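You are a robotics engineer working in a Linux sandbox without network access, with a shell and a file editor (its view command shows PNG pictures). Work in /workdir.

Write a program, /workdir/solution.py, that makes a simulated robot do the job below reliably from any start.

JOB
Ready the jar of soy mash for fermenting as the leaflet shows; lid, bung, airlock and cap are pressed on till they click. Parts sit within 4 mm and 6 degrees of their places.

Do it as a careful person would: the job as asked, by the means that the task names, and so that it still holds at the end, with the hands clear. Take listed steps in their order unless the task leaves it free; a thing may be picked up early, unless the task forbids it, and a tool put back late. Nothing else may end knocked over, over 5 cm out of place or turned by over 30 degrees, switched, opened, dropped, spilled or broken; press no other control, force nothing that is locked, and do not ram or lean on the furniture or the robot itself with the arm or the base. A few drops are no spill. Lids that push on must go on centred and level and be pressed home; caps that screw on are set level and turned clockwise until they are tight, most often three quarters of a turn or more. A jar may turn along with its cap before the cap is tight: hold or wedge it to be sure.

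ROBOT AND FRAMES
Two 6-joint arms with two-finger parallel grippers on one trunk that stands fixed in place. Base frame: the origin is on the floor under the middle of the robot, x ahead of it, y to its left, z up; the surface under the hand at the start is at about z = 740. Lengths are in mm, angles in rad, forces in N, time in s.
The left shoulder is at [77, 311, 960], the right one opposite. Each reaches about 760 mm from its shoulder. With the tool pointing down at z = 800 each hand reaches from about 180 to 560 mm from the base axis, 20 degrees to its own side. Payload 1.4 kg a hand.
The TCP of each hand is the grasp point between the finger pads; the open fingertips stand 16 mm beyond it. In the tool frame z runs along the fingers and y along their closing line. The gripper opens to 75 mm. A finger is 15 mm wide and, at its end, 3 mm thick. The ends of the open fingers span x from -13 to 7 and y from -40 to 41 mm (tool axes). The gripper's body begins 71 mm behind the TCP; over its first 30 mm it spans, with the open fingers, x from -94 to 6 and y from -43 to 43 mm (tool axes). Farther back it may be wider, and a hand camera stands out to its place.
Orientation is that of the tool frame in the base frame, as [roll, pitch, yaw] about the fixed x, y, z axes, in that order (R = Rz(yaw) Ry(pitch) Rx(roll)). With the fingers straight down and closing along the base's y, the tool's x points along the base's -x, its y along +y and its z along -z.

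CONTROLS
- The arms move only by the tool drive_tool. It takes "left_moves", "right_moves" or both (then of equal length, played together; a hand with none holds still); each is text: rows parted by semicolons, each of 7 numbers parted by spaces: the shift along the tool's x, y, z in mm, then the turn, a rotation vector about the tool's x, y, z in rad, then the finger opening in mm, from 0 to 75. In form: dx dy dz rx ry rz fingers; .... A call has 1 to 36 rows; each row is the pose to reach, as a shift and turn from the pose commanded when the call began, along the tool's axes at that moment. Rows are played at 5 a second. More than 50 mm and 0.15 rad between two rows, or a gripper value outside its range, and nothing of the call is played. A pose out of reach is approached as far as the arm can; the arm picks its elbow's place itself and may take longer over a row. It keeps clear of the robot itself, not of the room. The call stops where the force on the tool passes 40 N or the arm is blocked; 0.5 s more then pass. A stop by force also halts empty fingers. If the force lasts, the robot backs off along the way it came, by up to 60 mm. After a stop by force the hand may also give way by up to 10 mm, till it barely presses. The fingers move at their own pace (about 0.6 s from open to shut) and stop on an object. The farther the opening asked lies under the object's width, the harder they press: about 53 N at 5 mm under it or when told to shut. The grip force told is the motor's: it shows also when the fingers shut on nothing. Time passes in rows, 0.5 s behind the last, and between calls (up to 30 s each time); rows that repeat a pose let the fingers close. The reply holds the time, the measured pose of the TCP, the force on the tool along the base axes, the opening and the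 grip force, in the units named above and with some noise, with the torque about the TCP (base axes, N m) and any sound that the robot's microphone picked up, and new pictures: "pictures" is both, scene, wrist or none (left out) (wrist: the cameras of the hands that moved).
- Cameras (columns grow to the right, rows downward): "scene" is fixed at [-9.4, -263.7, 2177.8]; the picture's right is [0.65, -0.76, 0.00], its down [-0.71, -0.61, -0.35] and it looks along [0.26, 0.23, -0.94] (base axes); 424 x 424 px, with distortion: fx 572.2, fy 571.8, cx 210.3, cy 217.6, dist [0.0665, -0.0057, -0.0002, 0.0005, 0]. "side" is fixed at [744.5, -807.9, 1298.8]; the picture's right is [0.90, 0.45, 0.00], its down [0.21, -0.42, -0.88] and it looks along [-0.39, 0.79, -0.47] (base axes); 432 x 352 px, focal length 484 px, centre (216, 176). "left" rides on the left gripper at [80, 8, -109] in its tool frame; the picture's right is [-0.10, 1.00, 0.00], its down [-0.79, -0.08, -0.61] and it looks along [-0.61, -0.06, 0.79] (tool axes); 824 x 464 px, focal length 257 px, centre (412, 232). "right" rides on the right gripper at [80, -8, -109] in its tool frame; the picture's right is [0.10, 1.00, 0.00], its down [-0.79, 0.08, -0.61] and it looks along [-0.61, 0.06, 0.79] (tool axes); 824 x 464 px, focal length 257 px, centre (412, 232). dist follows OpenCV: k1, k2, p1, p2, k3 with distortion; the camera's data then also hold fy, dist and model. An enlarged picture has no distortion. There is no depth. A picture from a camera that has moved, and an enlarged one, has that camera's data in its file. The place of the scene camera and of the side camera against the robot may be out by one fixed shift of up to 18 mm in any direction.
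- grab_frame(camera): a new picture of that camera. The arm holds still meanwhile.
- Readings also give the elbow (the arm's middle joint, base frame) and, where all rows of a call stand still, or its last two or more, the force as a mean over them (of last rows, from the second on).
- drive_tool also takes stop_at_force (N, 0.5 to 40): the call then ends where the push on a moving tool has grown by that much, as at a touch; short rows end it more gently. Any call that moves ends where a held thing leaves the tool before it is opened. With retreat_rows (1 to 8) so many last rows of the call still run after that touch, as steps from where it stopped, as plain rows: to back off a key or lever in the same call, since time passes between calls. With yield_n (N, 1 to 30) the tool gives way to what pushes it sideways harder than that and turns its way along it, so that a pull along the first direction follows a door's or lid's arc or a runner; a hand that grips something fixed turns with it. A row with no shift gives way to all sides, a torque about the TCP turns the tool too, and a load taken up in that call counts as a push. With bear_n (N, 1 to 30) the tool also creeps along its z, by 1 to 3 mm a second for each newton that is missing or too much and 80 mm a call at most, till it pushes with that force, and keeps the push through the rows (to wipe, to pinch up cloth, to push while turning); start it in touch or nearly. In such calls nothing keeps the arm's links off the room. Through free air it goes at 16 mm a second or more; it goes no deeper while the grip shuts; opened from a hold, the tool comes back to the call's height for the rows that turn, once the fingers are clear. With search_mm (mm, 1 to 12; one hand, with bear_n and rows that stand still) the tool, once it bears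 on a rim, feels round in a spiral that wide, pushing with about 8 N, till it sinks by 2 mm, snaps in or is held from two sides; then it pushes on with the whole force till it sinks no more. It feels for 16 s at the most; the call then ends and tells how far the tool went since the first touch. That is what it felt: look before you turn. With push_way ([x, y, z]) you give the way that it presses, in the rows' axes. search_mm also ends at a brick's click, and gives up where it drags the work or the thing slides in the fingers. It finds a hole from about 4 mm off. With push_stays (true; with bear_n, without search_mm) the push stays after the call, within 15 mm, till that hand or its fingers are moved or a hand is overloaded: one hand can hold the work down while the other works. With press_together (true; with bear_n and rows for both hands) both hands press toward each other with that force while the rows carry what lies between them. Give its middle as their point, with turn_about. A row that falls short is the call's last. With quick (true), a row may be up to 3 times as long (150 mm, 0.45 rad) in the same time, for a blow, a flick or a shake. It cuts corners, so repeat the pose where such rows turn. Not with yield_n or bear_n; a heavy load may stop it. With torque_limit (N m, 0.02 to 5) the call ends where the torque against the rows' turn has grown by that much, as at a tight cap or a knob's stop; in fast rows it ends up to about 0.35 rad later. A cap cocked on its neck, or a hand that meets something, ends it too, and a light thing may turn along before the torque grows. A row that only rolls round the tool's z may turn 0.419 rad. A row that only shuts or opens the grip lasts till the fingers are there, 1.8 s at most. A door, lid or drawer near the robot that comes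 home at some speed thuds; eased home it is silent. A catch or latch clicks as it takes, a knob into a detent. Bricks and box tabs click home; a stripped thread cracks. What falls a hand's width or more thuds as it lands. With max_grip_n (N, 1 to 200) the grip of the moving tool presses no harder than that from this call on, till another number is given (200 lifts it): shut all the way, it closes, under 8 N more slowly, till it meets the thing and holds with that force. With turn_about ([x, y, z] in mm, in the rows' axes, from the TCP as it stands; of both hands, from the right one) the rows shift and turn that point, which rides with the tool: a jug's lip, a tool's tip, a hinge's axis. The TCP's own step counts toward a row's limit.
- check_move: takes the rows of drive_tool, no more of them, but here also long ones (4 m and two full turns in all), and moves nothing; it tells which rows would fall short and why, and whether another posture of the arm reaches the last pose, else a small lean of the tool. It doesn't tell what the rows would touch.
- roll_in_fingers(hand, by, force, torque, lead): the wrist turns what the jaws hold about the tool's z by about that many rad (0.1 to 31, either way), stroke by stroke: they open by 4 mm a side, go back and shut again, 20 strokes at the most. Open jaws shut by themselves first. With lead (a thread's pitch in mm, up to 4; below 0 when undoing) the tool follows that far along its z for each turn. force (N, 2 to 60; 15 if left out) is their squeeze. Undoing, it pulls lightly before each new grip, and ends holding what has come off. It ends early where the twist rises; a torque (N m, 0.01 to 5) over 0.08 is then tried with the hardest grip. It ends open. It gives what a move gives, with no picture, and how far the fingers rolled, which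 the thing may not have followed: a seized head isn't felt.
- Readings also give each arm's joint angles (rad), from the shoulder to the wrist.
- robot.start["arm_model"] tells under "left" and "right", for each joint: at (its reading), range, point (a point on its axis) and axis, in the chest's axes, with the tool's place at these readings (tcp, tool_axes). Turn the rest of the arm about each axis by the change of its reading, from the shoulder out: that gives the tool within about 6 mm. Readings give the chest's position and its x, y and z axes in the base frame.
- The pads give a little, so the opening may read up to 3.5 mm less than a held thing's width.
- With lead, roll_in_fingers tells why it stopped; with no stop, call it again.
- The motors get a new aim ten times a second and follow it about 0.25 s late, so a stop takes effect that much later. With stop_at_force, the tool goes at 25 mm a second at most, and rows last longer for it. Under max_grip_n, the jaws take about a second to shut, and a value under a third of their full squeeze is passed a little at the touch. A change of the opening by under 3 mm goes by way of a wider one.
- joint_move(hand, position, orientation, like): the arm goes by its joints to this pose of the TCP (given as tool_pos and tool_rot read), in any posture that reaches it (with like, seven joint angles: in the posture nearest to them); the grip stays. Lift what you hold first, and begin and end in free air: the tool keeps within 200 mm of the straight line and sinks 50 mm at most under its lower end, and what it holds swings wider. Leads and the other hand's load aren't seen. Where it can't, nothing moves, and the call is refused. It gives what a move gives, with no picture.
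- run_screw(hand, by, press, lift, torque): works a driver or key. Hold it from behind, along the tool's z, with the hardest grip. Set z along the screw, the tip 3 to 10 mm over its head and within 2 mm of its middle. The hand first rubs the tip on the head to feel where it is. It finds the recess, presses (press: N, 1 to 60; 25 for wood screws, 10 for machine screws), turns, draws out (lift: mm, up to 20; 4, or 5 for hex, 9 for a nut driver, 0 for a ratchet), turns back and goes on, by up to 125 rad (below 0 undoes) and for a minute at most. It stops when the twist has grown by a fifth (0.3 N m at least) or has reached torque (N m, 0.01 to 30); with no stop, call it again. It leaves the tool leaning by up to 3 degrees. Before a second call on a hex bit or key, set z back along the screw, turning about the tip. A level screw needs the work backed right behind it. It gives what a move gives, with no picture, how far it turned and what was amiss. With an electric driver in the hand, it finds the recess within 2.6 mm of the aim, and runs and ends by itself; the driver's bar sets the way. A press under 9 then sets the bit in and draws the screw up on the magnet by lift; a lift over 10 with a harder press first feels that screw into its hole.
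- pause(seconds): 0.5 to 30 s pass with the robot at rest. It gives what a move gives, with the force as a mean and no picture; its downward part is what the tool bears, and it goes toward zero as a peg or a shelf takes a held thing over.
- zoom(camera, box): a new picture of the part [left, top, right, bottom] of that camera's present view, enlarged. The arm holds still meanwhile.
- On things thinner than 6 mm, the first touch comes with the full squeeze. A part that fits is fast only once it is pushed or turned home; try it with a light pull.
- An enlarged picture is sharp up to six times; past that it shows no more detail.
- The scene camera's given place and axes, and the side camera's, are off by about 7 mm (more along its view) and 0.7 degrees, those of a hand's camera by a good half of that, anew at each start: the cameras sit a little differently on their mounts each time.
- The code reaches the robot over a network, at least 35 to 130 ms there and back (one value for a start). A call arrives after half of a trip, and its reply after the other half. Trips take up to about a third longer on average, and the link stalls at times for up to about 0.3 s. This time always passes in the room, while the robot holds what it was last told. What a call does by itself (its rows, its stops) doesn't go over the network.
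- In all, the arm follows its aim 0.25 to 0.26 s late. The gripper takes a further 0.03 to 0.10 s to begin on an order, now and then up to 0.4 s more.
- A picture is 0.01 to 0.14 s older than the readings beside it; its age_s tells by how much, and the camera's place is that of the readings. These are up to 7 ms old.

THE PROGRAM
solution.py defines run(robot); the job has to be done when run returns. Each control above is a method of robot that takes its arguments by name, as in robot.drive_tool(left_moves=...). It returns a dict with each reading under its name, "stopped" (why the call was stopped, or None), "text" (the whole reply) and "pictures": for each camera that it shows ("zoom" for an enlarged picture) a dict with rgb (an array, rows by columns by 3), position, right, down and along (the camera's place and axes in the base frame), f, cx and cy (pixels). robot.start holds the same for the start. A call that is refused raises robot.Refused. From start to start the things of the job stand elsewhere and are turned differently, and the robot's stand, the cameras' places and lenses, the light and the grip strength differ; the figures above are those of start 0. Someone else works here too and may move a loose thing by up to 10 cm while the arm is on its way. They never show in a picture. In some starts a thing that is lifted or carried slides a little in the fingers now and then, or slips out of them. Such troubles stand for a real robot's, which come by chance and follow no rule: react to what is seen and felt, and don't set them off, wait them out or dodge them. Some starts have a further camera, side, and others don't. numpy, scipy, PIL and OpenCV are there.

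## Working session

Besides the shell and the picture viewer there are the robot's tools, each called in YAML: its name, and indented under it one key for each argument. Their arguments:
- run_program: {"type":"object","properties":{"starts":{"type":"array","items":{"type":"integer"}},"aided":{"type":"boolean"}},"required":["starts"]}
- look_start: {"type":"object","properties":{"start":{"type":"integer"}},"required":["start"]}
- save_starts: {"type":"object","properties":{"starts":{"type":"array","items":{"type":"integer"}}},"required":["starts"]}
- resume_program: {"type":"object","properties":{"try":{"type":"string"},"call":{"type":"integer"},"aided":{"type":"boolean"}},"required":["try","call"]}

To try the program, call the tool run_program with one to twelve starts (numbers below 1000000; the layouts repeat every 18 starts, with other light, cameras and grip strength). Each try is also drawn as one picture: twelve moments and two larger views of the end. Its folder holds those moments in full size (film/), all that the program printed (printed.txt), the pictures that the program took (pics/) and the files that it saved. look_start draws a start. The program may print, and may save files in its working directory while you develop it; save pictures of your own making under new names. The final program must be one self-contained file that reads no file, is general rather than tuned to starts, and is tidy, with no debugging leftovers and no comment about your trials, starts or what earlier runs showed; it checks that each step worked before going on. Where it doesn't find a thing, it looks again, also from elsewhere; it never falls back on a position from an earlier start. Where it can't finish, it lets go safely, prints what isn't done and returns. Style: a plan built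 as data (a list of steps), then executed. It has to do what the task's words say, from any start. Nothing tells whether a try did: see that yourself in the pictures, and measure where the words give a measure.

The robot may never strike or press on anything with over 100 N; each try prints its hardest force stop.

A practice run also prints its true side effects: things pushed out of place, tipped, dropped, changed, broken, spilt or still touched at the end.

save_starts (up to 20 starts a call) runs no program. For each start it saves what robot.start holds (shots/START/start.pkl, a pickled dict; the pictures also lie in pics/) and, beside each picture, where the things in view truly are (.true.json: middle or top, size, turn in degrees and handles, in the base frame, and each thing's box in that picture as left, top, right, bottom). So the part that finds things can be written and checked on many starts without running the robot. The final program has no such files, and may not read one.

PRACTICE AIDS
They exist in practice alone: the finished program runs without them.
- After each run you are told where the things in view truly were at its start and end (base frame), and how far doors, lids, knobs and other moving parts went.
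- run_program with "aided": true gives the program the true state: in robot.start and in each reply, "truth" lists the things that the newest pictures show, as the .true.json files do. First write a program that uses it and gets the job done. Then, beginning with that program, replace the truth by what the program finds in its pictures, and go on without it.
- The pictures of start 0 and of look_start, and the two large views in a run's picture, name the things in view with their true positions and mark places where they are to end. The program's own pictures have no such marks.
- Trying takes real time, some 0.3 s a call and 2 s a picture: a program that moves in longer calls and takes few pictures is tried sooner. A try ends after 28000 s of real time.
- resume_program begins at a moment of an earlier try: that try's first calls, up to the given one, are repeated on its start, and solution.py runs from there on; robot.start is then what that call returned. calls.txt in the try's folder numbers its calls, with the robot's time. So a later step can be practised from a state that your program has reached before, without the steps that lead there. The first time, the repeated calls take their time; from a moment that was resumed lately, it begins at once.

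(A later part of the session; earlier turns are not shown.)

```bash
cd /workdir && cat src/50_arm.py src/60_bench.py
```

```text
# ---------------------------------------------------------------------------------- arms

GRIP_POINT = np.array([1.0, 0.0, 10.0])
FINGERTIP = np.array([6.0, 0.0, 16.0])
PALM = Shape(tube(0, 65, 0, 200))
PALM_SEAT = Pose([-44, 0, -271])
CAMERA_HOUSING = Shape(tube(0, 22, 0, 28))
CAMERA_HOUSING_SEAT = Pose([85, 0, -131])
TRUNK = [(Box(326, 960, 236), Pose([0, 0, TABLE]))] + [
    (Shape(tube(0, 64, 0, 270)), Pose([x, y, TABLE])) for x, y in ((60, 300), (0, 0), (60, -300))]
ARM_THICKNESS = 112


def hand_cloud(opening):
    """Points all over a hand, in the tool's frame."""
    sections = [Fingers(opening).section(side, back) for side in (1, -1) for back in (0, 4, 8, 13, 19, 26, 35, 46, 60, 78)]
    fingers = [np.linspace(corners[:2], corners[2:], int(np.ptp(corners[:, 0]) / 9) + 2).reshape(-1, 3) for corners in sections]
    heels = [(x, side * (opening / 2 + y), z) for x, z in ((-66, -42), (-80, -46), (-96, -49), (-96, -60))
             for side in (1, -1) for y in (0, 12)]
    palm = itertools.product(np.linspace(-94, 8, 6), np.linspace(-58, 58, 7), (-71, -103, -135))
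    camera = itertools.product((25, 48, 71, 99), (-20, 0, 20), (-103, -131))
    wrist = itertools.product((-80, -8), (-40, 0, 40), (-170, -220, -270))
    return np.vstack([*fingers, *heels, *palm, *camera, *wrist])


HAND_SWEEP = np.vstack([hand_cloud(opening) for opening in (0, 38, 75)])
HAND = Cloud(HAND_SWEEP)


def hand_screens(tool):
    return [(PALM, tool * PALM_SEAT), (CAMERA_HOUSING, tool * CAMERA_HOUSING_SEAT)]


class Arm:
    """Moves one arm to true tool poses, making up for its calibration and its joints' friction."""

    STIFFNESS = np.array([80, 80, 80, 10, 10, 10]) * 1000.0
    FRICTION = np.array([4.5, 14, 10, 9, 7, 6]) * 1e-3
    LEVERS = np.array([500, 450, 400, 300, 250, 200])
    SHOULDER = np.eye(6)[1]

    def __init__(self, robot, side):
        self.robot, self.side, self.partner = robot, side, None
        self.rig = ArmRig(robot.start, side)
        self.chain = self.rig.chain
        self.ways = np.ones(6)
        self.kicks = np.tile(1.4 * self.FRICTION, (2, 1))
        self.opening = 75.0
        self.clicked, self.latches = False, 0
        self.load = self.load_seat = self.hold = None
        self.misses = 0  # how often the cameras have failed to make out the load
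        self.outward = 1 if side == "left" else -1
        self.parking = Pose([280, 450 * self.outward, 990], tool_rotation(0, 0))
        self.offside = Pose([170, 560 * self.outward, 990], tool_rotation(35 * self.outward * DEGREE, 0))
        self.lookouts = [Pose([x, y * self.outward, 940], tool_rotation(azimuth * self.outward * DEGREE, pitch * DEGREE))
                         for x, y, azimuth, pitch in ((420, 330, 0, 12), (340, 260, 15, 30), (420, 170, -35, 28))]
        self.read(robot.start)
        self.command, self.adrift = self.reading, True

    def anchor(self):
        """Commands the very pose that was last read, so that the rows to come have a known origin."""
        angles = Rotation.from_matrix(self.reading.rotation).as_euler("xyz")
        with contextlib.suppress(self.robot.Refused):
            reply = self.robot.joint_move(hand=self.side, position=self.reading.position.tolist(),
                                          orientation=angles.tolist(), like=np.insert(self.joints, 2, 0).tolist())
            self.command, self.adrift = self.reading, False
            self.read(reply)

    def read(self, reply):
        rotation = Rotation.from_euler("xyz", reply[self.side + "_tool_rot"]).as_matrix()
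        self.reading = Pose(reply[self.side + "_tool_pos"], rotation)
        coarse = np.array(reply[self.side + "_joint angles"])[Chain.JOINTS]
        self.joints = self.chain.inverse(self.reading, coarse)
        self.width = reply[self.side + "_gripper_width"]
        self.force = np.array(reply[self.side + "_wrist_force"])
        snaps = reply["text"].count("snap") + reply["text"].count("click")
        self.clicked |= snaps > 0
        self.latches += snaps - reply["text"].count("pop")

    @property
    def true_joints(self):
        return self.rig.true_joints(self.joints, self.ways)

    @property
    def posture(self):
        return self.joints.copy(), self.ways.copy()

    @property
    def tool(self):
        return self.chain.forward(self.true_joints)[0]

    @property
    def cloud(self):
        """Points on the hand and its load, in the tool's frame."""
        if self.load is None:
            return hand_cloud(self.opening)
        return np.vstack([hand_cloud(self.width), self.load_seat.outward(self.load.shape.skin)])

    def elbow_room(self, joints, links):
        """The room that the arm would have at some joint angles, beside the links of the other."""
        return length(self.chain.links(joints)[:, None] - links).min() - ARM_THICKNESS

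    def bearing(self, joints, point, force):
        """By how much the soft joints must be aimed past their places to lift a point of the tool with a force."""
        return self.chain.forward(joints, point)[1][2] * force / self.STIFFNESS

    def send(self, aims, **options):
        """Plays the motors' aims, one a row, with the load's weight made up for and long steps divided."""
        if self.load:
            aims = [aim + self.bearing(aim, self.load_seat.at(self.load.shape.middle), self.load.weight) for aim in aims]
        poses, commands = [], [self.chain.forward(aim.clip(self.chain.low + 0.01, self.chain.high - 0.01))[0] for aim in aims]
        for before, after in zip([self.command] + commands, commands):
            step = before.step_to(after)
            count = int(max(length(step[:3]) / 48, length(step[3:]) / 0.14)) + 1
            poses += [before.toward(after, i / count) for i in range(1, count)] + [after]
        for first in range(0, len(poses), 36):
            batch = poses[first:first + 36]
            steps = [self.command.inverse() * pose for pose in batch]
            rows = [np.r_[step.position, turn_vector(step.rotation), self.opening] for step in steps]
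            text = "; ".join(" ".join(f"{number:.5f}" for number in row) for row in rows)
            try:
                reply = self.robot.drive_tool(**{self.side + "_moves": text}, **options)
            except self.robot.Refused as refusal:
                raise Setback(f"the {self.side} arm refused a move: {refusal}") from refusal
            self.read(reply)
            if reply["stopped"] or "out of reach" in reply["text"]:
                for arm in self, self.partner:  # a stop leaves both commanded to where they are
                    arm.command, arm.adrift = arm.reading, True
                raise Setback(f"the {self.side} arm did not get there ({reply['stopped'] or 'out of reach'})")
            self.command = batch[-1]

    def follow(self, path):
        """Leads the joints through true angles, each aimed past its goal by its friction while it moves."""
        last, aims, lead = self.true_joints, [], np.zeros(6)
        for joints in path:
            moving = abs(joints - last) > 3e-3
            self.ways = np.where(moving, np.sign(joints - last), self.ways)
            last, lead = np.where(moving, joints, last), np.where(moving, self.ways * self.FRICTION, lead)
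            aims.append(self.rig.read_joints(joints, self.ways) + lead)
        self.send(aims + [aims[-1], aims[-1] - lead])

    def reach(self, goal):
        """The true joint angles for a tool pose, or None if it lies beyond comfortable reach."""
        joints = self.chain.solve(goal)
        return joints if joints is not None and self.chain.spare(joints - self.rig.values[:6]).min() > 0.08 else None

    def nearest(self, goal, joints):
        """The true joint angles, within the limits, that come nearest to a tool pose."""
        zeros = self.rig.values[:6]
        return self.chain.inverse(goal, joints, self.chain.low + zeros + 0.04, self.chain.high + zeros - 0.04)

    def travel(self, stations):
        """Goes through some sets of joint angles, easing in and out of each."""
        if self.adrift:
            self.anchor()
        path = []
        for start, end in zip([self.true_joints] + stations, stations):
            shares = np.linspace(0, 1, int(length((end - start) * self.LEVERS) / 25) + 3)[1:]
            path += [start + (end - start) * share ** 2 * (3 - 2 * share) for share in shares]
        self.follow(path)

    def glide(self, goal, pace=8.0):
        """Goes to a pose along a straight line."""
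        tool, joints, path = self.tool, self.true_joints, []
        distance = length(tool.step_to(goal) * [1, 1, 1, 200, 200, 200])
        for share in np.linspace(0, 1, int(distance / pace) + 2)[1:]:
            joints = self.nearest(tool.toward(goal, share), joints)
            path.append(joints)
        self.follow(path)

    def settle(self, goal, point, tolerance=0.4):
        """Brings a point of the tool onto its goal, sideways exactly. Shoulder and wrist alone make the last steps."""
        aim, fine = self.joints.copy(), [1, 3, 4]
        for _ in range(12):
            tool, jacobian = self.chain.forward(self.true_joints, point)
            miss, step = (tool * Pose(point)).step_to(goal * Pose(point)), np.zeros(6)
            if length(miss[:2]) > 5 or length(miss[3:5]) > 1.8 * DEGREE:
                step = np.linalg.solve(jacobian, miss + [0, 0, 2, 0, 0, 0])
                aim = self.joints + step
            elif length(miss[:2]) > tolerance or not -3 < miss[2] < 2:
                step[fine] = np.linalg.lstsq(jacobian[:3, fine], miss[:3], rcond=0.05)[0]
                step *= abs(step) * length(jacobian[:3].T) > [0, 2, 0, 0.6 * tolerance, 0.6 * tolerance, 0]
                aim[fine] = (self.joints + step)[fine]
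            if not step.any():
                return
            self.kick(aim, step)

    def kick(self, aim, step):
        """Moves sticking joints by a small step to their aim, with a short pulse whose size is learnt."""
        before, which = self.joints, ((step > 0).astype(int), np.arange(6))
        self.send([aim + np.sign(step) * self.kicks[which], aim, aim])
        gone = self.joints - before
        self.ways = np.where(abs(gone) > 4e-3, np.sign(gone), self.ways)
        short = np.clip((step - gone) * np.sign(step), -0.005, 0.005)
        self.kicks[which] = np.clip(self.kicks[which] + short, 0, 3 * self.FRICTION)

    def dip(self, depth):
        """Lowers the fingertips by the shoulder alone, while the other joints stick."""
        rate = -self.chain.forward(self.true_joints, FINGERTIP)[1][2] @ self.SHOULDER
        step = self.SHOULDER * (depth / rate + self.FRICTION)
        self.ways[self.SHOULDER > 0] = 1
        self.send([self.joints + step * share for share in np.linspace(0, 1, int(depth / 2) + 4)[1:]])

    def press(self, force):
        """Bears straight down with the fingertips, led by the shoulder, with a force that swells and fades."""
        push, slip = self.bearing(self.true_joints, FINGERTIP, -force), self.SHOULDER * self.FRICTION
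        swell = [self.joints + push * share + slip for share in np.linspace(0, 1.25, 11).clip(max=1)]
        fade = [self.joints + push * share - slip for share in np.linspace(0.8, -0.2, 6).clip(0)]
        self.send(swell + fade + [self.joints])

    def comes_loose(self):
        """Lifts the load a little, which is a light pull if it is fast, and tells whether it came along."""
        start = self.tool
        self.glide(start.moved(16 * UP), 4)
        return self.tool.position[2] > start.position[2] + 6

    def set_fingers(self, opening, rows=2, **options):
        self.opening = float(np.clip(opening, 0, 75))
        self.send([self.joints] * rows, **options)

    def grips(self, site):
        """Shuts the fingers with full force and tells whether they have something as wide as a site between them."""
        self.set_fingers(0, max_grip_n=200)
        return max(site.width - 5, 0.8) < self.width < site.width + 2
# ---------------------------------------------------------------------------------- the bench

HOVER = 45
SLACK = 12.0  # how far from its last place a loose thing is looked for
SURPRISING = 30.0  # the squared distance, in standard deviations, from which a match belies a landmark
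TOUCHING = -1000  # added to the margin of a way that would touch something


def raised(tool, height=HOVER):
    """A tool pose, lifted in the plane between its jaws."""
    jaws = tool.rotation[:, 1]
    return tool.moved(height * unit(UP - jaws * jaws[2]))


def clearance(cloud, tools, obstacles):
    """For each tool pose, the room that a cloud of points has to spare; farther from the fingertips it needs more."""
    points = np.array([tool.outward(cloud) for tool in tools])
    gaps = points[..., 2] - TABLE
    for body, pose in obstacles:
        gaps = np.minimum(gaps, body.distance(pose.inward(points)))
    return (gaps - 1 - 0.05 * np.maximum(16 - cloud[:, 2], 0)).min(1)


def route_margin(tools, gaps):
    """How much more room a way has than is wanted, which grows with the distance from its ends."""
    places = np.array([tool.position for tool in tools])
    from_ends = length(places - places[[0, -1], None])
    wanted = gaps[[0, -1], None] + 0.15 * from_ends
    touches = (gaps < np.minimum(wanted[0], 0)) & (from_ends.min(0) > 12)
    return (gaps - wanted.min(0).clip(max=25)).min() + TOUCHING * touches.any()


def zoom_box(view, points, margin):
    """The part of a picture that holds some points and a margin in mm, enlarged six times at the most."""
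    pixels = view.project(points)[0].clip(0, view.size)
    low, high = pixels.min(0), pixels.max(0)
    half = np.clip(((high - low + 2 * margin / view.grain(points.mean(0))) / view.size).max(), 1 / 6, 1) * view.size / 2
    middle = np.clip((low + high) / 2, half, view.size - half)
    return [round(float(value)) for value in (*(middle - half), *(middle + half))]


def seats_after(steps):
    """The jar and the parts that some steps put on it, with the heights of their feet over the table."""
    seats = {JAR: 0.0}
    for step in steps:
        if step.base in seats:
            seats[step.part] = seats[step.base] + step.seat
    return seats


def stacked(seats):
    """The shape of some parts together."""
    return Shape(*[outline + [0, seat] for thing, seat in seats.items() if not thing.shape.clear for outline in thing.shape.outlines])


class Bench:
    """Knows where everything is, looks with the cameras and moves the arms clear of it all."""

    SEARCH_ORDER = [LID, PLATE, RING, *WEIGHTS, CAP, FLOAT, BUNG, HIGH_POST, LOW_POST, AIRLOCK, THERMOMETER]

    def __init__(self, robot):
        self.robot = robot
        self.arms = [Arm(robot, side) for side in ("left", "right")]
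        self.arms[0].partner, self.arms[1].partner = self.arms[::-1]
        self.scene = FixedRig(robot.start["pictures"]["scene"])
        self.calibration = Calibration([self.scene] + [arm.rig for arm in self.arms])
        self.overview, self.fixtures = None, []
        self.marks, self.done = {}, []
        self.tried = []  # the tool poses used in this step
        self.suspects = []  # things with places that a close look has not borne out; the search passes them over

    def pose(self, thing):
        for arm in self.arms:
            if arm.load is thing:
                return arm.tool * arm.load_seat
        return self.marks[thing].pose

    @property
    def assembly(self):
        return seats_after(self.done)

    @property
    def clicked(self):
        return any(arm.clicked for arm in self.arms)

    def latched(self, steps):
        """Whether all the catches of some steps were heard to take, and none to pop loose since."""
        return sum(arm.latches for arm in self.arms) >= sum(bool(step.press) for step in steps)

    def forget_clicks(self):
        for arm in self.arms:
            arm.clicked = False

    def stand(self, thing, position, doubt=2.0):
        """Gives a thing a new landmark, upright and at a well known height."""
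        self.marks[thing] = Landmark(Pose(position), doubt, 0.7, 0.007)

    def shift_assembly(self, leader, shift):
        """Where the jar or a part on it was found to have moved, all the rest has gone along."""
        if leader in self.assembly and length(shift) > 4:
            for thing in [*self.assembly, SLEEVE]:
                if thing in self.marks and thing is not leader:
                    self.stand(thing, self.pose(thing).position + shift * [1, 1, 0], 4)

    def complete(self, step):
        self.stand(step.part, self.pose(step.part).position)
        self.done.append(step)
        self.tried, self.suspects = [], []
        self.forget_clicks()

    def obstacles(self, without=None):
        bulk = {JAR: GLASS, CAP: TOWER if CAP in self.assembly else CAP.shape}
        return TRUNK + self.fixtures + [(bulk.get(thing, thing.shape), self.pose(thing))
                                        for thing in self.marks if thing is not without]

    def screens(self, seen):
        """What can hide a thing. The sleeve is too faint to be measured through the glass."""
        return [(GLASS if (thing, seen) == (JAR, SLEEVE) else thing.shape, self.pose(thing))
                for thing in self.marks if thing is not seen and not thing.shape.clear]

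    def adjust(self):
        self.calibration.adjust()
        self.fixtures = self.overview.fixtures()

    def survey(self):
        """Takes the hands aside and finds everything anew from above, except for the jar if that is still in its place."""
        self.park()
        for arm in self.arms:
            self.move(arm, arm.parking if arm.load else arm.offside)
        self.overview = Survey(take_overview(self.robot, "scene", self.scene), self.arms)
        self.overview.find_boards()
        kept = [arm.load for arm in self.arms] + [*self.assembly, SLEEVE] * self.jar_in_place()
        self.marks = {thing: mark for thing, mark in self.marks.items() if thing in kept}
        self.search(self.overview)

    def seek(self, thing):
        """Makes sure that a thing's place is known; if need be, the hands' cameras look down on the table for it."""
        for arm, lookout in [(arm, arm.lookouts[i]) for i in range(3) for arm in self.arms if not arm.load]:
            if thing not in self.marks:
                self.move(arm.partner, arm.partner.parking)
                self.move(arm, lookout)
                survey = Survey(take_overview(self.robot, arm.side, arm.rig, arm.posture), [arm.partner])
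                survey.view.screens.append((Fingers(arm.width), arm.tool))
                self.search(survey)
        if thing not in self.marks:
            self.suspects = []
            raise Setback(f"the {thing.name} is not to be seen")

    def jar_in_place(self):
        if not self.assembly.keys() <= self.marks.keys():
            return False
        shapes = stacked(seats_after(self.done)), stacked(seats_after(PLAN[:len(self.done) + 1]))
        return any(match.quality > 0.55 for shape in shapes
                   for match in find_shape(self.overview.view, shape, self.pose(JAR), 5, 3, 0.01))

    def search(self, survey):
        """Finds the things whose places are not known in a picture from above."""
        for thing in self.marks:
            survey.strike(thing.shape, self.pose(thing))
        if JAR not in self.marks:
            self.find_loose(survey, LID, 0.8)  # first, as it looks much like the jar
            self.find_assembly(survey)
        if JAR in self.marks:
            survey.strike(GLASS, self.pose(JAR))
            self.find_sleeve(survey)
        for step in PLAN[len(self.done):][:1]:
            if step.base in self.marks:
                survey.strike(step.part.shape, Pose(self.pose(step.base).at(step.seat)))
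        for thing in self.SEARCH_ORDER:
            if thing is RING:
                survey.find_leaflet()
            self.find_loose(survey, thing, 0.4 if survey is self.overview else 0.6)
        self.adjust()

    def enter(self, survey, thing, shape, mark, match):
        self.marks[thing] = mark
        self.calibration.add(survey.view, mark, match)
        survey.strike(shape, match.pose)
        survey.view.screens.append((shape, mark.pose))

    def find_loose(self, survey, thing, least_quality):
        if thing in self.marks or thing in self.assembly:
            return
        shunned = [place for suspect, place in self.suspects if suspect is thing]
        match = survey.search(thing.shape, thing.colour.likeness(survey.tints), thing.rests, shunned=shunned)
        if match.quality >= least_quality:
            self.enter(survey, thing, thing.shape, self.overview.landmark(survey.view, thing.shape, match.pose, 25 * DEGREE), match)

    def find_assembly(self, survey):
        """Finds the jar with all that is on it."""
        shape = stacked(self.assembly)
        likeness = np.max([thing.colour.likeness(survey.tints) for thing in self.assembly if thing.shape.radius > 25], 0)
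        match = survey.search(shape, likeness, [0], 0.02)
        if match is not NO_MATCH:
            jar = Pose(set_down(survey.view, shape, turned(shape, match.pose, UP), TABLE + shape.corners[:, 1].min()).position)
            for thing, seat in self.assembly.items():
                self.stand(thing, jar.at(seat), 8)
            self.enter(survey, JAR, shape, Landmark(jar, 20, 0.5, 0.003), match)

    def find_sleeve(self, survey):
        jar = self.pose(JAR)
        match = NO_MATCH if SLEEVE in self.marks else survey.search_sleeve(jar)
        if match is not NO_MATCH:
            place = jar.position + SLEEVE_OFFSET * unit((match.pose.position - jar.position) * [1, 1, 0])
            self.enter(survey, SLEEVE, SLEEVE.shape, Landmark(Pose(place), 20, 0.5, 0.003), match)

    def frame(self, arm):
        """The geometry of the picture that a hand's camera would take now."""
        return View(self.robot.start["pictures"][arm.side], arm.rig, arm.posture)

    def photograph(self, arm, box):
        return View(self.robot.zoom(camera=arm.side, box=box)["pictures"]["zoom"], arm.rig, arm.posture)

    def calibrate(self):
        """Seats each hand's camera by its fingertips, and has it look over the table from several sides."""
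        for arm in self.arms:
            eyes = []
            for lookout in arm.lookouts:
                self.move(arm, lookout)
                tips = arm.tool.outward(np.vstack([Fingers(arm.width).section(side, 0) for side in (1, -1)]))
                eyes.append(find_fingertips(self.photograph(arm, zoom_box(self.frame(arm), tips, 20)), arm.tool, arm.width))
                arm.rig.rough_seat = Pose(np.median(eyes, 0), arm.rig.rough_seat.rotation)
                self.look(arm)
            self.move(arm, arm.parking)

    def look(self, arm, wanted=(), loose=False):
        """Measures all that a hand's camera shows around the wanted things; gives the quality of each sighting."""
        frame = self.frame(arm)
        box = [0, 0, *frame.size.tolist()]
        if wanted:
            doubt = max(self.calibration.uncertainty(frame, self.marks[thing]).diagonal()[:3].max() for thing in wanted) ** 0.5
            points = np.vstack([self.pose(thing).outward(thing.shape.skin) for thing in wanted])
            leeway = max(SLACK + 2 * abs(thing.shape.bulk - thing.shape.middle) for thing in wanted) if loose else 0
            box = zoom_box(frame, points, 3 + 3 * doubt + leeway)
        view = self.photograph(arm, box)
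        hands = [(Fingers(hand.width), hand.tool) for hand in self.arms] + hand_screens(arm.partner.tool)
        found = {}
        for thing in sorted(self.marks, key=lambda thing: (thing not in wanted, -thing.shape.size)):
            view.screens = hands + self.screens(thing)
            middle, skin = self.pose(thing).at(thing.shape.middle), self.pose(thing).outward(thing.shape.skin)
            if view.grain(middle) > thing.shape.size / 14 or view.shows(skin).mean() < (0.15 if thing in wanted else 0.5):
                continue
            match = self.sight_loose(view, thing) if loose and thing in wanted else self.sight(view, thing)
            if match.quality > (0.4 if thing in wanted else 0.55):
                self.calibration.add(view, self.marks[thing], match)
                found[thing] = match.quality
                if len(found) < 3 and not wanted:
                    self.adjust()
        view.rgb = None
        self.adjust()
        return found

    def matches(self, view, thing, slack=0.0):
        """The matches for a thing as far around its landmark as that is uncertain, and some slack more."""
        mark = self.marks[thing]
        covariance, ray = self.calibration.uncertainty(view, mark), unit(mark.pose.position - view.pose.position)
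        spread = np.sqrt(covariance.diagonal())
        return find_shape(view, thing.shape, mark.pose, min(3 * spread[:3].max() + slack, 45),
                          np.sqrt(ray @ covariance[:3, :3] @ ray) + slack / 4, np.median(spread[3:]) + slack / 400)

    def sight(self, view, thing):
        """The best match for a thing that agrees with its landmark."""
        rated = [(match, self.calibration.surprise(view, self.marks[thing], match)) for match in self.matches(view, thing)]
        rated = [(match.quality - surprise / 300, match) for match, surprise in rated if surprise < SURPRISING]
        return max(rated, key=lambda result: result[0], default=(0, NO_MATCH))[1]

    def sight_loose(self, view, thing):
        """The best match for a thing that may have shifted or tipped; if it has, it gets a new landmark."""
        mark, shape = self.marks[thing], thing.shape
        match = best_of(self.matches(view, thing, SLACK))
        grounded = shape.lowest(mark.pose)[2] < BOARD_TOP + 15
        if grounded and (match.quality < 0.8 or len(thing.rests) > 1):
            floor = self.overview.floor(view, shape, mark.pose)[0]
            rival = best_of(find_resting(view, shape, mark.pose.at(shape.bulk), thing.rests, floor))
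            match = rival if rival.quality > match.quality + 0.03 else match
        shifted = mark not in self.calibration.landmarks or self.calibration.surprise(view, mark, match) > SURPRISING
        if match.quality < (0.6 if shifted else 0.5):
            return NO_MATCH
        if shifted:
            self.marks[thing] = (self.overview.landmark(view, shape, match.pose, 4 * DEGREE) if grounded
                                 else Landmark(match.pose, 20, 4, 0.25))
        return match

    def lift(self, arm, least):
        """Raises a hand straight up, until it and its load are clear of all things; an empty hand then opens."""
        tools = [raised(arm.tool, min(height, HOVER)).moved(UP * max(height - HOVER, 0)) for height in range(least, 140, 5)]
        tools = list(itertools.takewhile(lambda tool: arm.reach(tool) is not None, tools)) or tools[:1]
        gaps = clearance(arm.cloud if arm.load else HAND_SWEEP, tools, self.obstacles(without=arm.load))
        arm.glide(tools[np.argmax(gaps.clip(max=15))], 6)
        if not arm.load and arm.opening < 75:
            arm.set_fingers(75)

    def route(self, arm, goal, joints):
        """The margin and the stations of the lowest way to a pose that keeps an arm and its load well clear."""
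        other, cloud = arm.partner, arm.cloud
        surroundings, links = (self.obstacles(without=arm.load), [(HAND, other.tool)]), other.chain.links(other.true_joints)
        best, most = None, -np.inf
        for detour, level in itertools.product(([], [arm.chain.solve(arm.parking)]), TABLE + np.arange(0, 360, 40)):
            up, over = (arm.nearest(pose.moved(UP * max(level - pose.position[2], 0)), near)
                        for pose, near in ((arm.tool, arm.true_joints), (goal, joints)))
            legs = list(itertools.pairwise([arm.true_joints, up, *detour, over, joints]))
            path = np.vstack([np.linspace(start, end, int(length((end - start) * arm.LEVERS) / 12) + 2) for start, end in legs])
            tools = [arm.chain.lay_out(between)[0] for between in path]
            gaps = [clearance(cloud, tools, obstacles) for obstacles in surroundings]
            gaps.append(np.array([arm.elbow_room(between, links) for between in path]))
            margin = min(route_margin(tools, some) for some in gaps)
            if margin > most + 1:
                best, most = [end for start, end in legs if abs(end - start).max() > 0.005], margin
            if most > -2:
                break
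        return most, best

    def move(self, arm, goal, make_way=True):
        """Takes a hand to a pose; the other hand is parked if it is in the way."""
        joints = arm.chain.solve(goal)
        if joints is None:
            raise Setback(f"the {arm.side} arm cannot reach that far")
        if abs(joints - arm.true_joints).max() < 0.025:
            return
        margin, stations = self.route(arm, goal, joints)
        if margin < TOUCHING / 2 and make_way:
            self.move(arm.partner, arm.partner.parking, make_way=False)
            margin, stations = self.route(arm, goal, joints)
        if margin < TOUCHING / 2 and goal is not arm.parking:
            raise Setback(f"the {arm.side} arm has no clear way")
        arm.travel(stations)

    def park(self):
        for arm in sorted(self.arms, key=lambda arm: -arm.tool.position[2]):
            self.move(arm, arm.parking)
```

```bash
cd /workdir && cat t45.py; cat lv.py; cat hooks.py
```

```text
from lv import *
import re
out=[]
for f in sorted(glob.glob('runs/0[57][079]*/trace.txt')):
    L=open(f).read().split('\n');run=f.split('/')[1]
    for i,l in enumerate(L):
        if 'CHECK airlock' in l:
            qs=[]
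            for k in [int(re.search(r'look L(\d+)',x).group(1)) for x in L[i-5:i] if 'look L' in x][-2:]:
                v,E=lview(run,k);e=[e for e in E if e['name']=='airlock'][0];v.screens=screens(e)
                if e['match'].quality<.4: continue
                g=Pose(e['match'].pose.at(30));ms=[m for m in find_shape(v,FLOAT.shape,g,8,2.5,.06) if length(misfit(g,m.pose)[:2])<6 and abs(misfit(g,m.pose)[2])<4]
                qs.append(round(float(max([m.quality for m in ms],default=0)),2))
            out.append(qs);break
print(out)
from ld import *
ALL={t.name:t for t in [JAR,SLEEVE,LOW_POST,HIGH_POST,PLATE,*WEIGHTS,RING,LID,BUNG,AIRLOCK,FLOAT,CAP,THERMOMETER]}
def lview(run,i):
    L=pickle.load(open('runs/%s/L%03d.pkl'%(run,i),'rb'));p=L[0]
    v=View.__new__(View);v.rgb=cv2.imdecode(p['pic']['rgb'],1);v.size=np.array(v.rgb.shape[1::-1]);v.focal=p['pic']['f'];v.centre=p['pic']['c'];v.pose=p['pose'];v.screens=[]
    return v,{e['name']:e for e in L[1:]}
def screens(e):
    return [(b if isinstance(b,Fingers) else {'PALM':PALM,'GLASS':GLASS,'CAM':CAMERA_HOUSING}.get(b) or ALL[b].shape,p) for b,p in e['screens']]
"""dev harness: tracing, overlays, checkpoints"""
import os,sys,pickle,time,traceback,re,functools
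os.environ['OMP_NUM_THREADS']='1'
import numpy as np,cv2
import main
from main import *
from ld import draw,TH,rough
np.set_printoptions(precision=1,suppress=True,linewidth=200)
cv2.setNumThreads(1)
class S: calls=0;truth={};t=0;pic=0;f=None;bench=None;views=[];t0=time.time();limit=1e9
def say(*a):
    if S.f is None: S.f=open('trace.txt','w')
    print('[%d %.0f]'%(S.calls,S.t),*a,file=S.f,flush=True)
class Tap:
    def __init__(s,robot,start=None): s._r=robot;s.start=start or robot.start;s.Refused=robot.Refused;s.note(robot.start)
    def note(s,r):
        S.t=r.get('time_s',S.t)
        if r.get('truth'): S.truth=r['truth']
    def __getattr__(s,n):
        f=getattr(s._r,n)
        def g(**k):
            try: r=f(**k)
            except s.Refused as e: say('REFUSED',n,e);raise
            S.calls+=1;s.note(r);S.last=r
            ex=[l for l in r['text'].split('\n') if l.strip() and not re.match(r'\s*(time_s|left_|right_|chest|\(|picture|zoom)',l)]
            if r['stopped'] or (ex and n!='zoom' and any(w in r['text'] for w in('sound','click','thud','heard','short'))): say('CALL',n,r['stopped'],[e for e in ex if 'joints allow' not in e])
            return r
        return g
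NAME={v:k for k,v in TH.items()};NAME[WEIGHTS[1]]='stoneware weight'
def truth_err(thing,pose):
    T=[t for t in S.truth if t['name']==NAME.get(thing)]
    if not T: return ''
    c=lambda t:(rough(t).at(thing.shape.height/2) if thing is JAR else np.array(t['centre']))
    t=min(T,key=lambda t:length(c(t)-pose.at(thing.shape.height/2)))
    return 'vsTruth %s tilt %.1f/%.1f'%(pose.at(thing.shape.height/2)-c(t),pose.tilt/DEGREE,t['tilt'])
def wrap(owner,name,after=None,before=None):
    f=getattr(owner,name)
    @functools.wraps(f)
    def g(*a,**k):
        if before: before(*a,**k)
        r=f(*a,**k)
        if after: after(r,*a,**k)
        return r
    setattr(owner,name,g)
FITS=[]
def note_fit(m,bench,view,thing,guess): FITS.append((view,thing,guess,m,list(view.screens)))
for _n in 'sight','sight_loose':
    def _mk(f):
        def g(bench,view,thing):
            guess=bench.marks[thing].pose;m=f(bench,view,thing);note_fit(m,bench,view,thing,guess);return m
        return g
    setattr(Bench,_n,_mk(getattr(Bench,_n)))
def after_photo(v,*a): S.view=v;S.rgb=v.rgb
wrap(Bench,'photograph',after_photo)
def after_look(found,bench,arm,wanted=(),*a,**k):
    v=S.view;v.rgb=S.rgb;img=v.rgb.copy();S.pic+=1;nm={t.shape:t for t in bench.marks};out=[]
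    for view,t,guess,m,scr in FITS:
        view.screens=scr
        if t in found: draw(view,[(t.shape,bench.marks[t].pose)],img,sp=7)
        elif t in wanted: draw(view,[(t.shape,guess)],img,col=(0,0,255),sp=7)
        out.append('%s%s q%.2f'%('' if t in found else '!',t.name[-7:],m.quality)+(' d%s'%(bench.marks[t].pose.position-guess.position) if t in wanted else ''))
    cv2.imwrite('L%03d.jpg'%S.pic,cv2.cvtColor(img[::-1,::-1],cv2.COLOR_RGB2BGR),[1,88])
    pickle.dump([dict(pic=dict(rgb=cv2.imencode('.png',v.rgb)[1],f=v.focal,c=v.centre),pose=v.pose)]+[dict(name=t.name,guess=g,match=m,screens=[(nm[b].name if b in nm else b if isinstance(b,Fingers) else 'PALM' if b is PALM else 'GLASS' if b is GLASS else 'CAM',p) for b,p in scr]) for _,t,g,m,scr in FITS],open('L%03d.pkl'%S.pic,'wb'))
    v.rgb=None
    say('look L%03d'%S.pic,arm.side[0],'; '.join(out));FITS.clear()
    for t in wanted:
        if t in found and S.last.get('truth') and arm.side==S.worker: say('      ',t.name[-7:],truth_err(t,bench.marks[t].pose))
S.worker=''
wrap(Bench,'look',after_look,lambda *a,**k:FITS.clear())
def desc(t): z=t.axis;return '%s az%.0f p%.0f'%(t.position.round(),np.arctan2(z[1],z[0])/DEGREE,np.arccos(np.clip(-z[2],-1,1))/DEGREE)
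def after_plan(T,bench,step,*a,**k): S.worker=T.arm.side;say('plan',step.part.name,T.arm.side,'final' if T.final else 'STAGE','c%.1f h%.0f ph%.0f'%(T.cost,T.hold.site.height,T.hold.pitch/DEGREE),desc(T.pick),'->',desc(T.place))
wrap(main,'plan_transfer',after_plan)
wrap(Arm,'set_fingers',lambda r,arm,o,*a,**k:say("fingers %.0f -> %.1f ff%s"%(o,arm.width,getattr(S,"last",{}).get(arm.side+"_finger_force")),'tool',arm.tool.position,'F',arm.force))
def before_press(arm,*a): S.z=arm.tool.position
wrap(Arm,'press',lambda r,arm,f,*a:say('press',f,'moved',arm.tool.position-S.z,'F',arm.force,'clicked',arm.clicked),before_press)
def before_settle(*a,**k): S.c0=S.calls
KF=[]
def before_kick(arm,aim,step): S.kj=arm.joints.copy();S.kk=arm.kicks.copy()
def after_kick(r,arm,aim,step):
    if not KF: KF.append(open('kicks.txt','w'))
    print(S.calls,arm.side[0],arm.load.name[-6:].strip() if arm.load else '-',*(step*1e3).round(1),'|',*((arm.joints-S.kj)*1e3).round(1),'|',*(S.kk[(step>0).astype(int),np.arange(6)]*1e3).round(1),file=KF[0],flush=True)
wrap(Arm,'kick',after_kick,before_kick)
wrap(Arm,'comes_loose',lambda r,arm:say('comes_loose',r,arm.tool.position-S.z),lambda arm:before_press(arm,0))
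wrap(Arm,'settle',lambda r,arm,goal,point=np.zeros(3),*a,**k:say('settle n=%d'%(S.calls-S.c0),(arm.tool*Pose(point)).step_to(goal*Pose(point))*[1,1,1,57,57,57]),before_settle)
def rel(bench,step,h): return misfit(over_base(bench,step,h),bench.pose(step.part))*[1,1,1,57,57,57]
wrap(main,'watch',lambda r,bench,arm,step,*a,**k:say('   held-vs-entry',rel(bench,step,step.entry)[:5]))
wrap(main,'lower',lambda r,bench,arm,step:say('lower',r,'vs seat',rel(bench,step,step.seat)[:5],'F',arm.force))
wrap(main,'check',lambda r,bench,arm,step,*a:say('CHECK',step.part.name,a,r,rel(bench,step,step.seat)[:5] if step.part in bench.marks else 'unseen'))
wrap(Arm,'dip',lambda r,arm,d,*a:say('dip %.1f'%d,'moved',arm.tool.position-S.z,'F',arm.force),before_press)
def after_survey(r,bench,survey):
    v=survey.view;img=v.rgb.copy();scr=v.screens;v.screens=[];draw(v,[(t.shape,bench.pose(t)) for t in bench.marks],img);S.pic+=1;v.screens=scr
    cv2.imwrite('S%03d.jpg'%S.pic,cv2.cvtColor(img,cv2.COLOR_RGB2BGR),[1,85]);pickle.dump(dict(rgb=cv2.imencode('.png',v.rgb)[1],f=v.focal,c=v.centre,pose=v.pose,truth=S.truth,done=len(bench.done),marks={t.name:bench.pose(t) for t in bench.marks}),open('S%03d.pkl'%S.pic,'wb'))
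    say('survey S%03d'%S.pic,'missing',[t.name for t in bench.SEARCH_ORDER+[JAR,SLEEVE] if t not in bench.marks])
wrap(Bench,'search',after_survey)
wrap(Bench,'jar_in_place',lambda r,b:say('jar_in_place',r))
def after_cal(r,bench):
    S.truth=bench.robot.start.get('truth',[])
    for t,m in bench.marks.items():
        if t in NAME: say('   ',t.name[-8:],truth_err(t,m.pose))
wrap(Bench,'calibrate',after_cal)
_init=Setback.__init__
def sb(self,*a):
    say('SETBACK',*a);Exception.__init__(self,*a)
    if time.time()-S.t0>S.limit: raise KeyboardInterrupt
Setback.__init__=sb
SHARED={id(o):n for n,o in [*vars(main).items(),*[('WEIGHTS[%d]'%i,w) for i,w in enumerate(WEIGHTS)],*[('PLAN[%d]'%i,w) for i,w in enumerate(PLAN)]] if isinstance(o,(Thing,Shape,Step))}
SHARED.update({id(eval(n).shape):n+'.shape' for n in list(SHARED.values()) if isinstance(eval(n),Thing)})
class P(pickle.Pickler):
    def persistent_id(s,o):
        if isinstance(o,Tap): return 'ROBOT'
        if isinstance(o,np.ndarray) and o.ndim>=2 and o.size>100000: return 'np.zeros((2,2,3))'
        return SHARED.get(id(o))
def checkpoint(bench,step):
    n=len(bench.done);say('=== STEP',n,step.part.name,'real %.0f cpu %.0f'%(time.time()-S.t0,time.process_time()))
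    if not os.path.exists('ck%d.pkl'%n):
        with open('ck%d.pkl'%n,'wb') as f: pickle.dump((S.calls,S.pic,bench.robot.start),f);P(f).dump(bench)
    if n>=S.stop: raise KeyboardInterrupt
wrap(main,'fit',before=checkpoint)
def restore(path,robot):
    with open(path,'rb') as f:
        S.calls,S.pic,start=pickle.load(f);ROBOT=Tap(robot,start)
        class U(pickle.Unpickler):
            def persistent_load(s,n): return ROBOT if n=='ROBOT' else eval(n)
        b=U(f).load()
        for a in b.arms: a.rig.chain=a.chain=Chain(start,a.side)
        b.suspects=[];b.arms[0].partner,b.arms[1].partner=b.arms[::-1]
        for a in b.arms: a.offside=Pose([170,560*a.outward,990],tool_rotation(35*a.outward*DEGREE,0));a.misses=0;a.lookouts=[Pose([x,y*a.outward,940],tool_rotation(az*a.outward*DEGREE,p*DEGREE)) for x,y,az,p in ((420,330,0,12),(340,260,15,30),(420,170,-35,28))]
        b.adjust()
        return b
def verdict(robot):
    T=robot.grab_frame(camera='scene')['truth'];J=[t for t in T if t['name']=='mash jar'][0];c=rough(J).position[:2];sl=c+79.2*heading(J['yaw']*DEGREE)[:2]
    say('VERDICT',' '.join('%s %.1f/%.0f/%.0f'%(t['name'][-5:],length(np.array(t['centre'][:2])-(sl if 'therm' in t['name'] else c)),t['centre'][2],t['tilt']) for t in T if t['name'] in TH and t is not J))
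def go(robot,resume=None,stop=99,limit=3000):
    S.stop=stop;S.limit=limit
    try:
        if resume:
            b=restore(resume,robot);carry_out(b,PLAN[len(b.done):]);report(b,persist(b,finish))
        else: main.run(Tap(robot))
    except KeyboardInterrupt: pass
    except Exception: say(traceback.format_exc());print(traceback.format_exc()[-300:])
    try: verdict(robot)
    except Exception as e: say('no verdict',e)
    say('END real %.0f cpu %.0f'%(time.time()-S.t0,time.process_time()))
```

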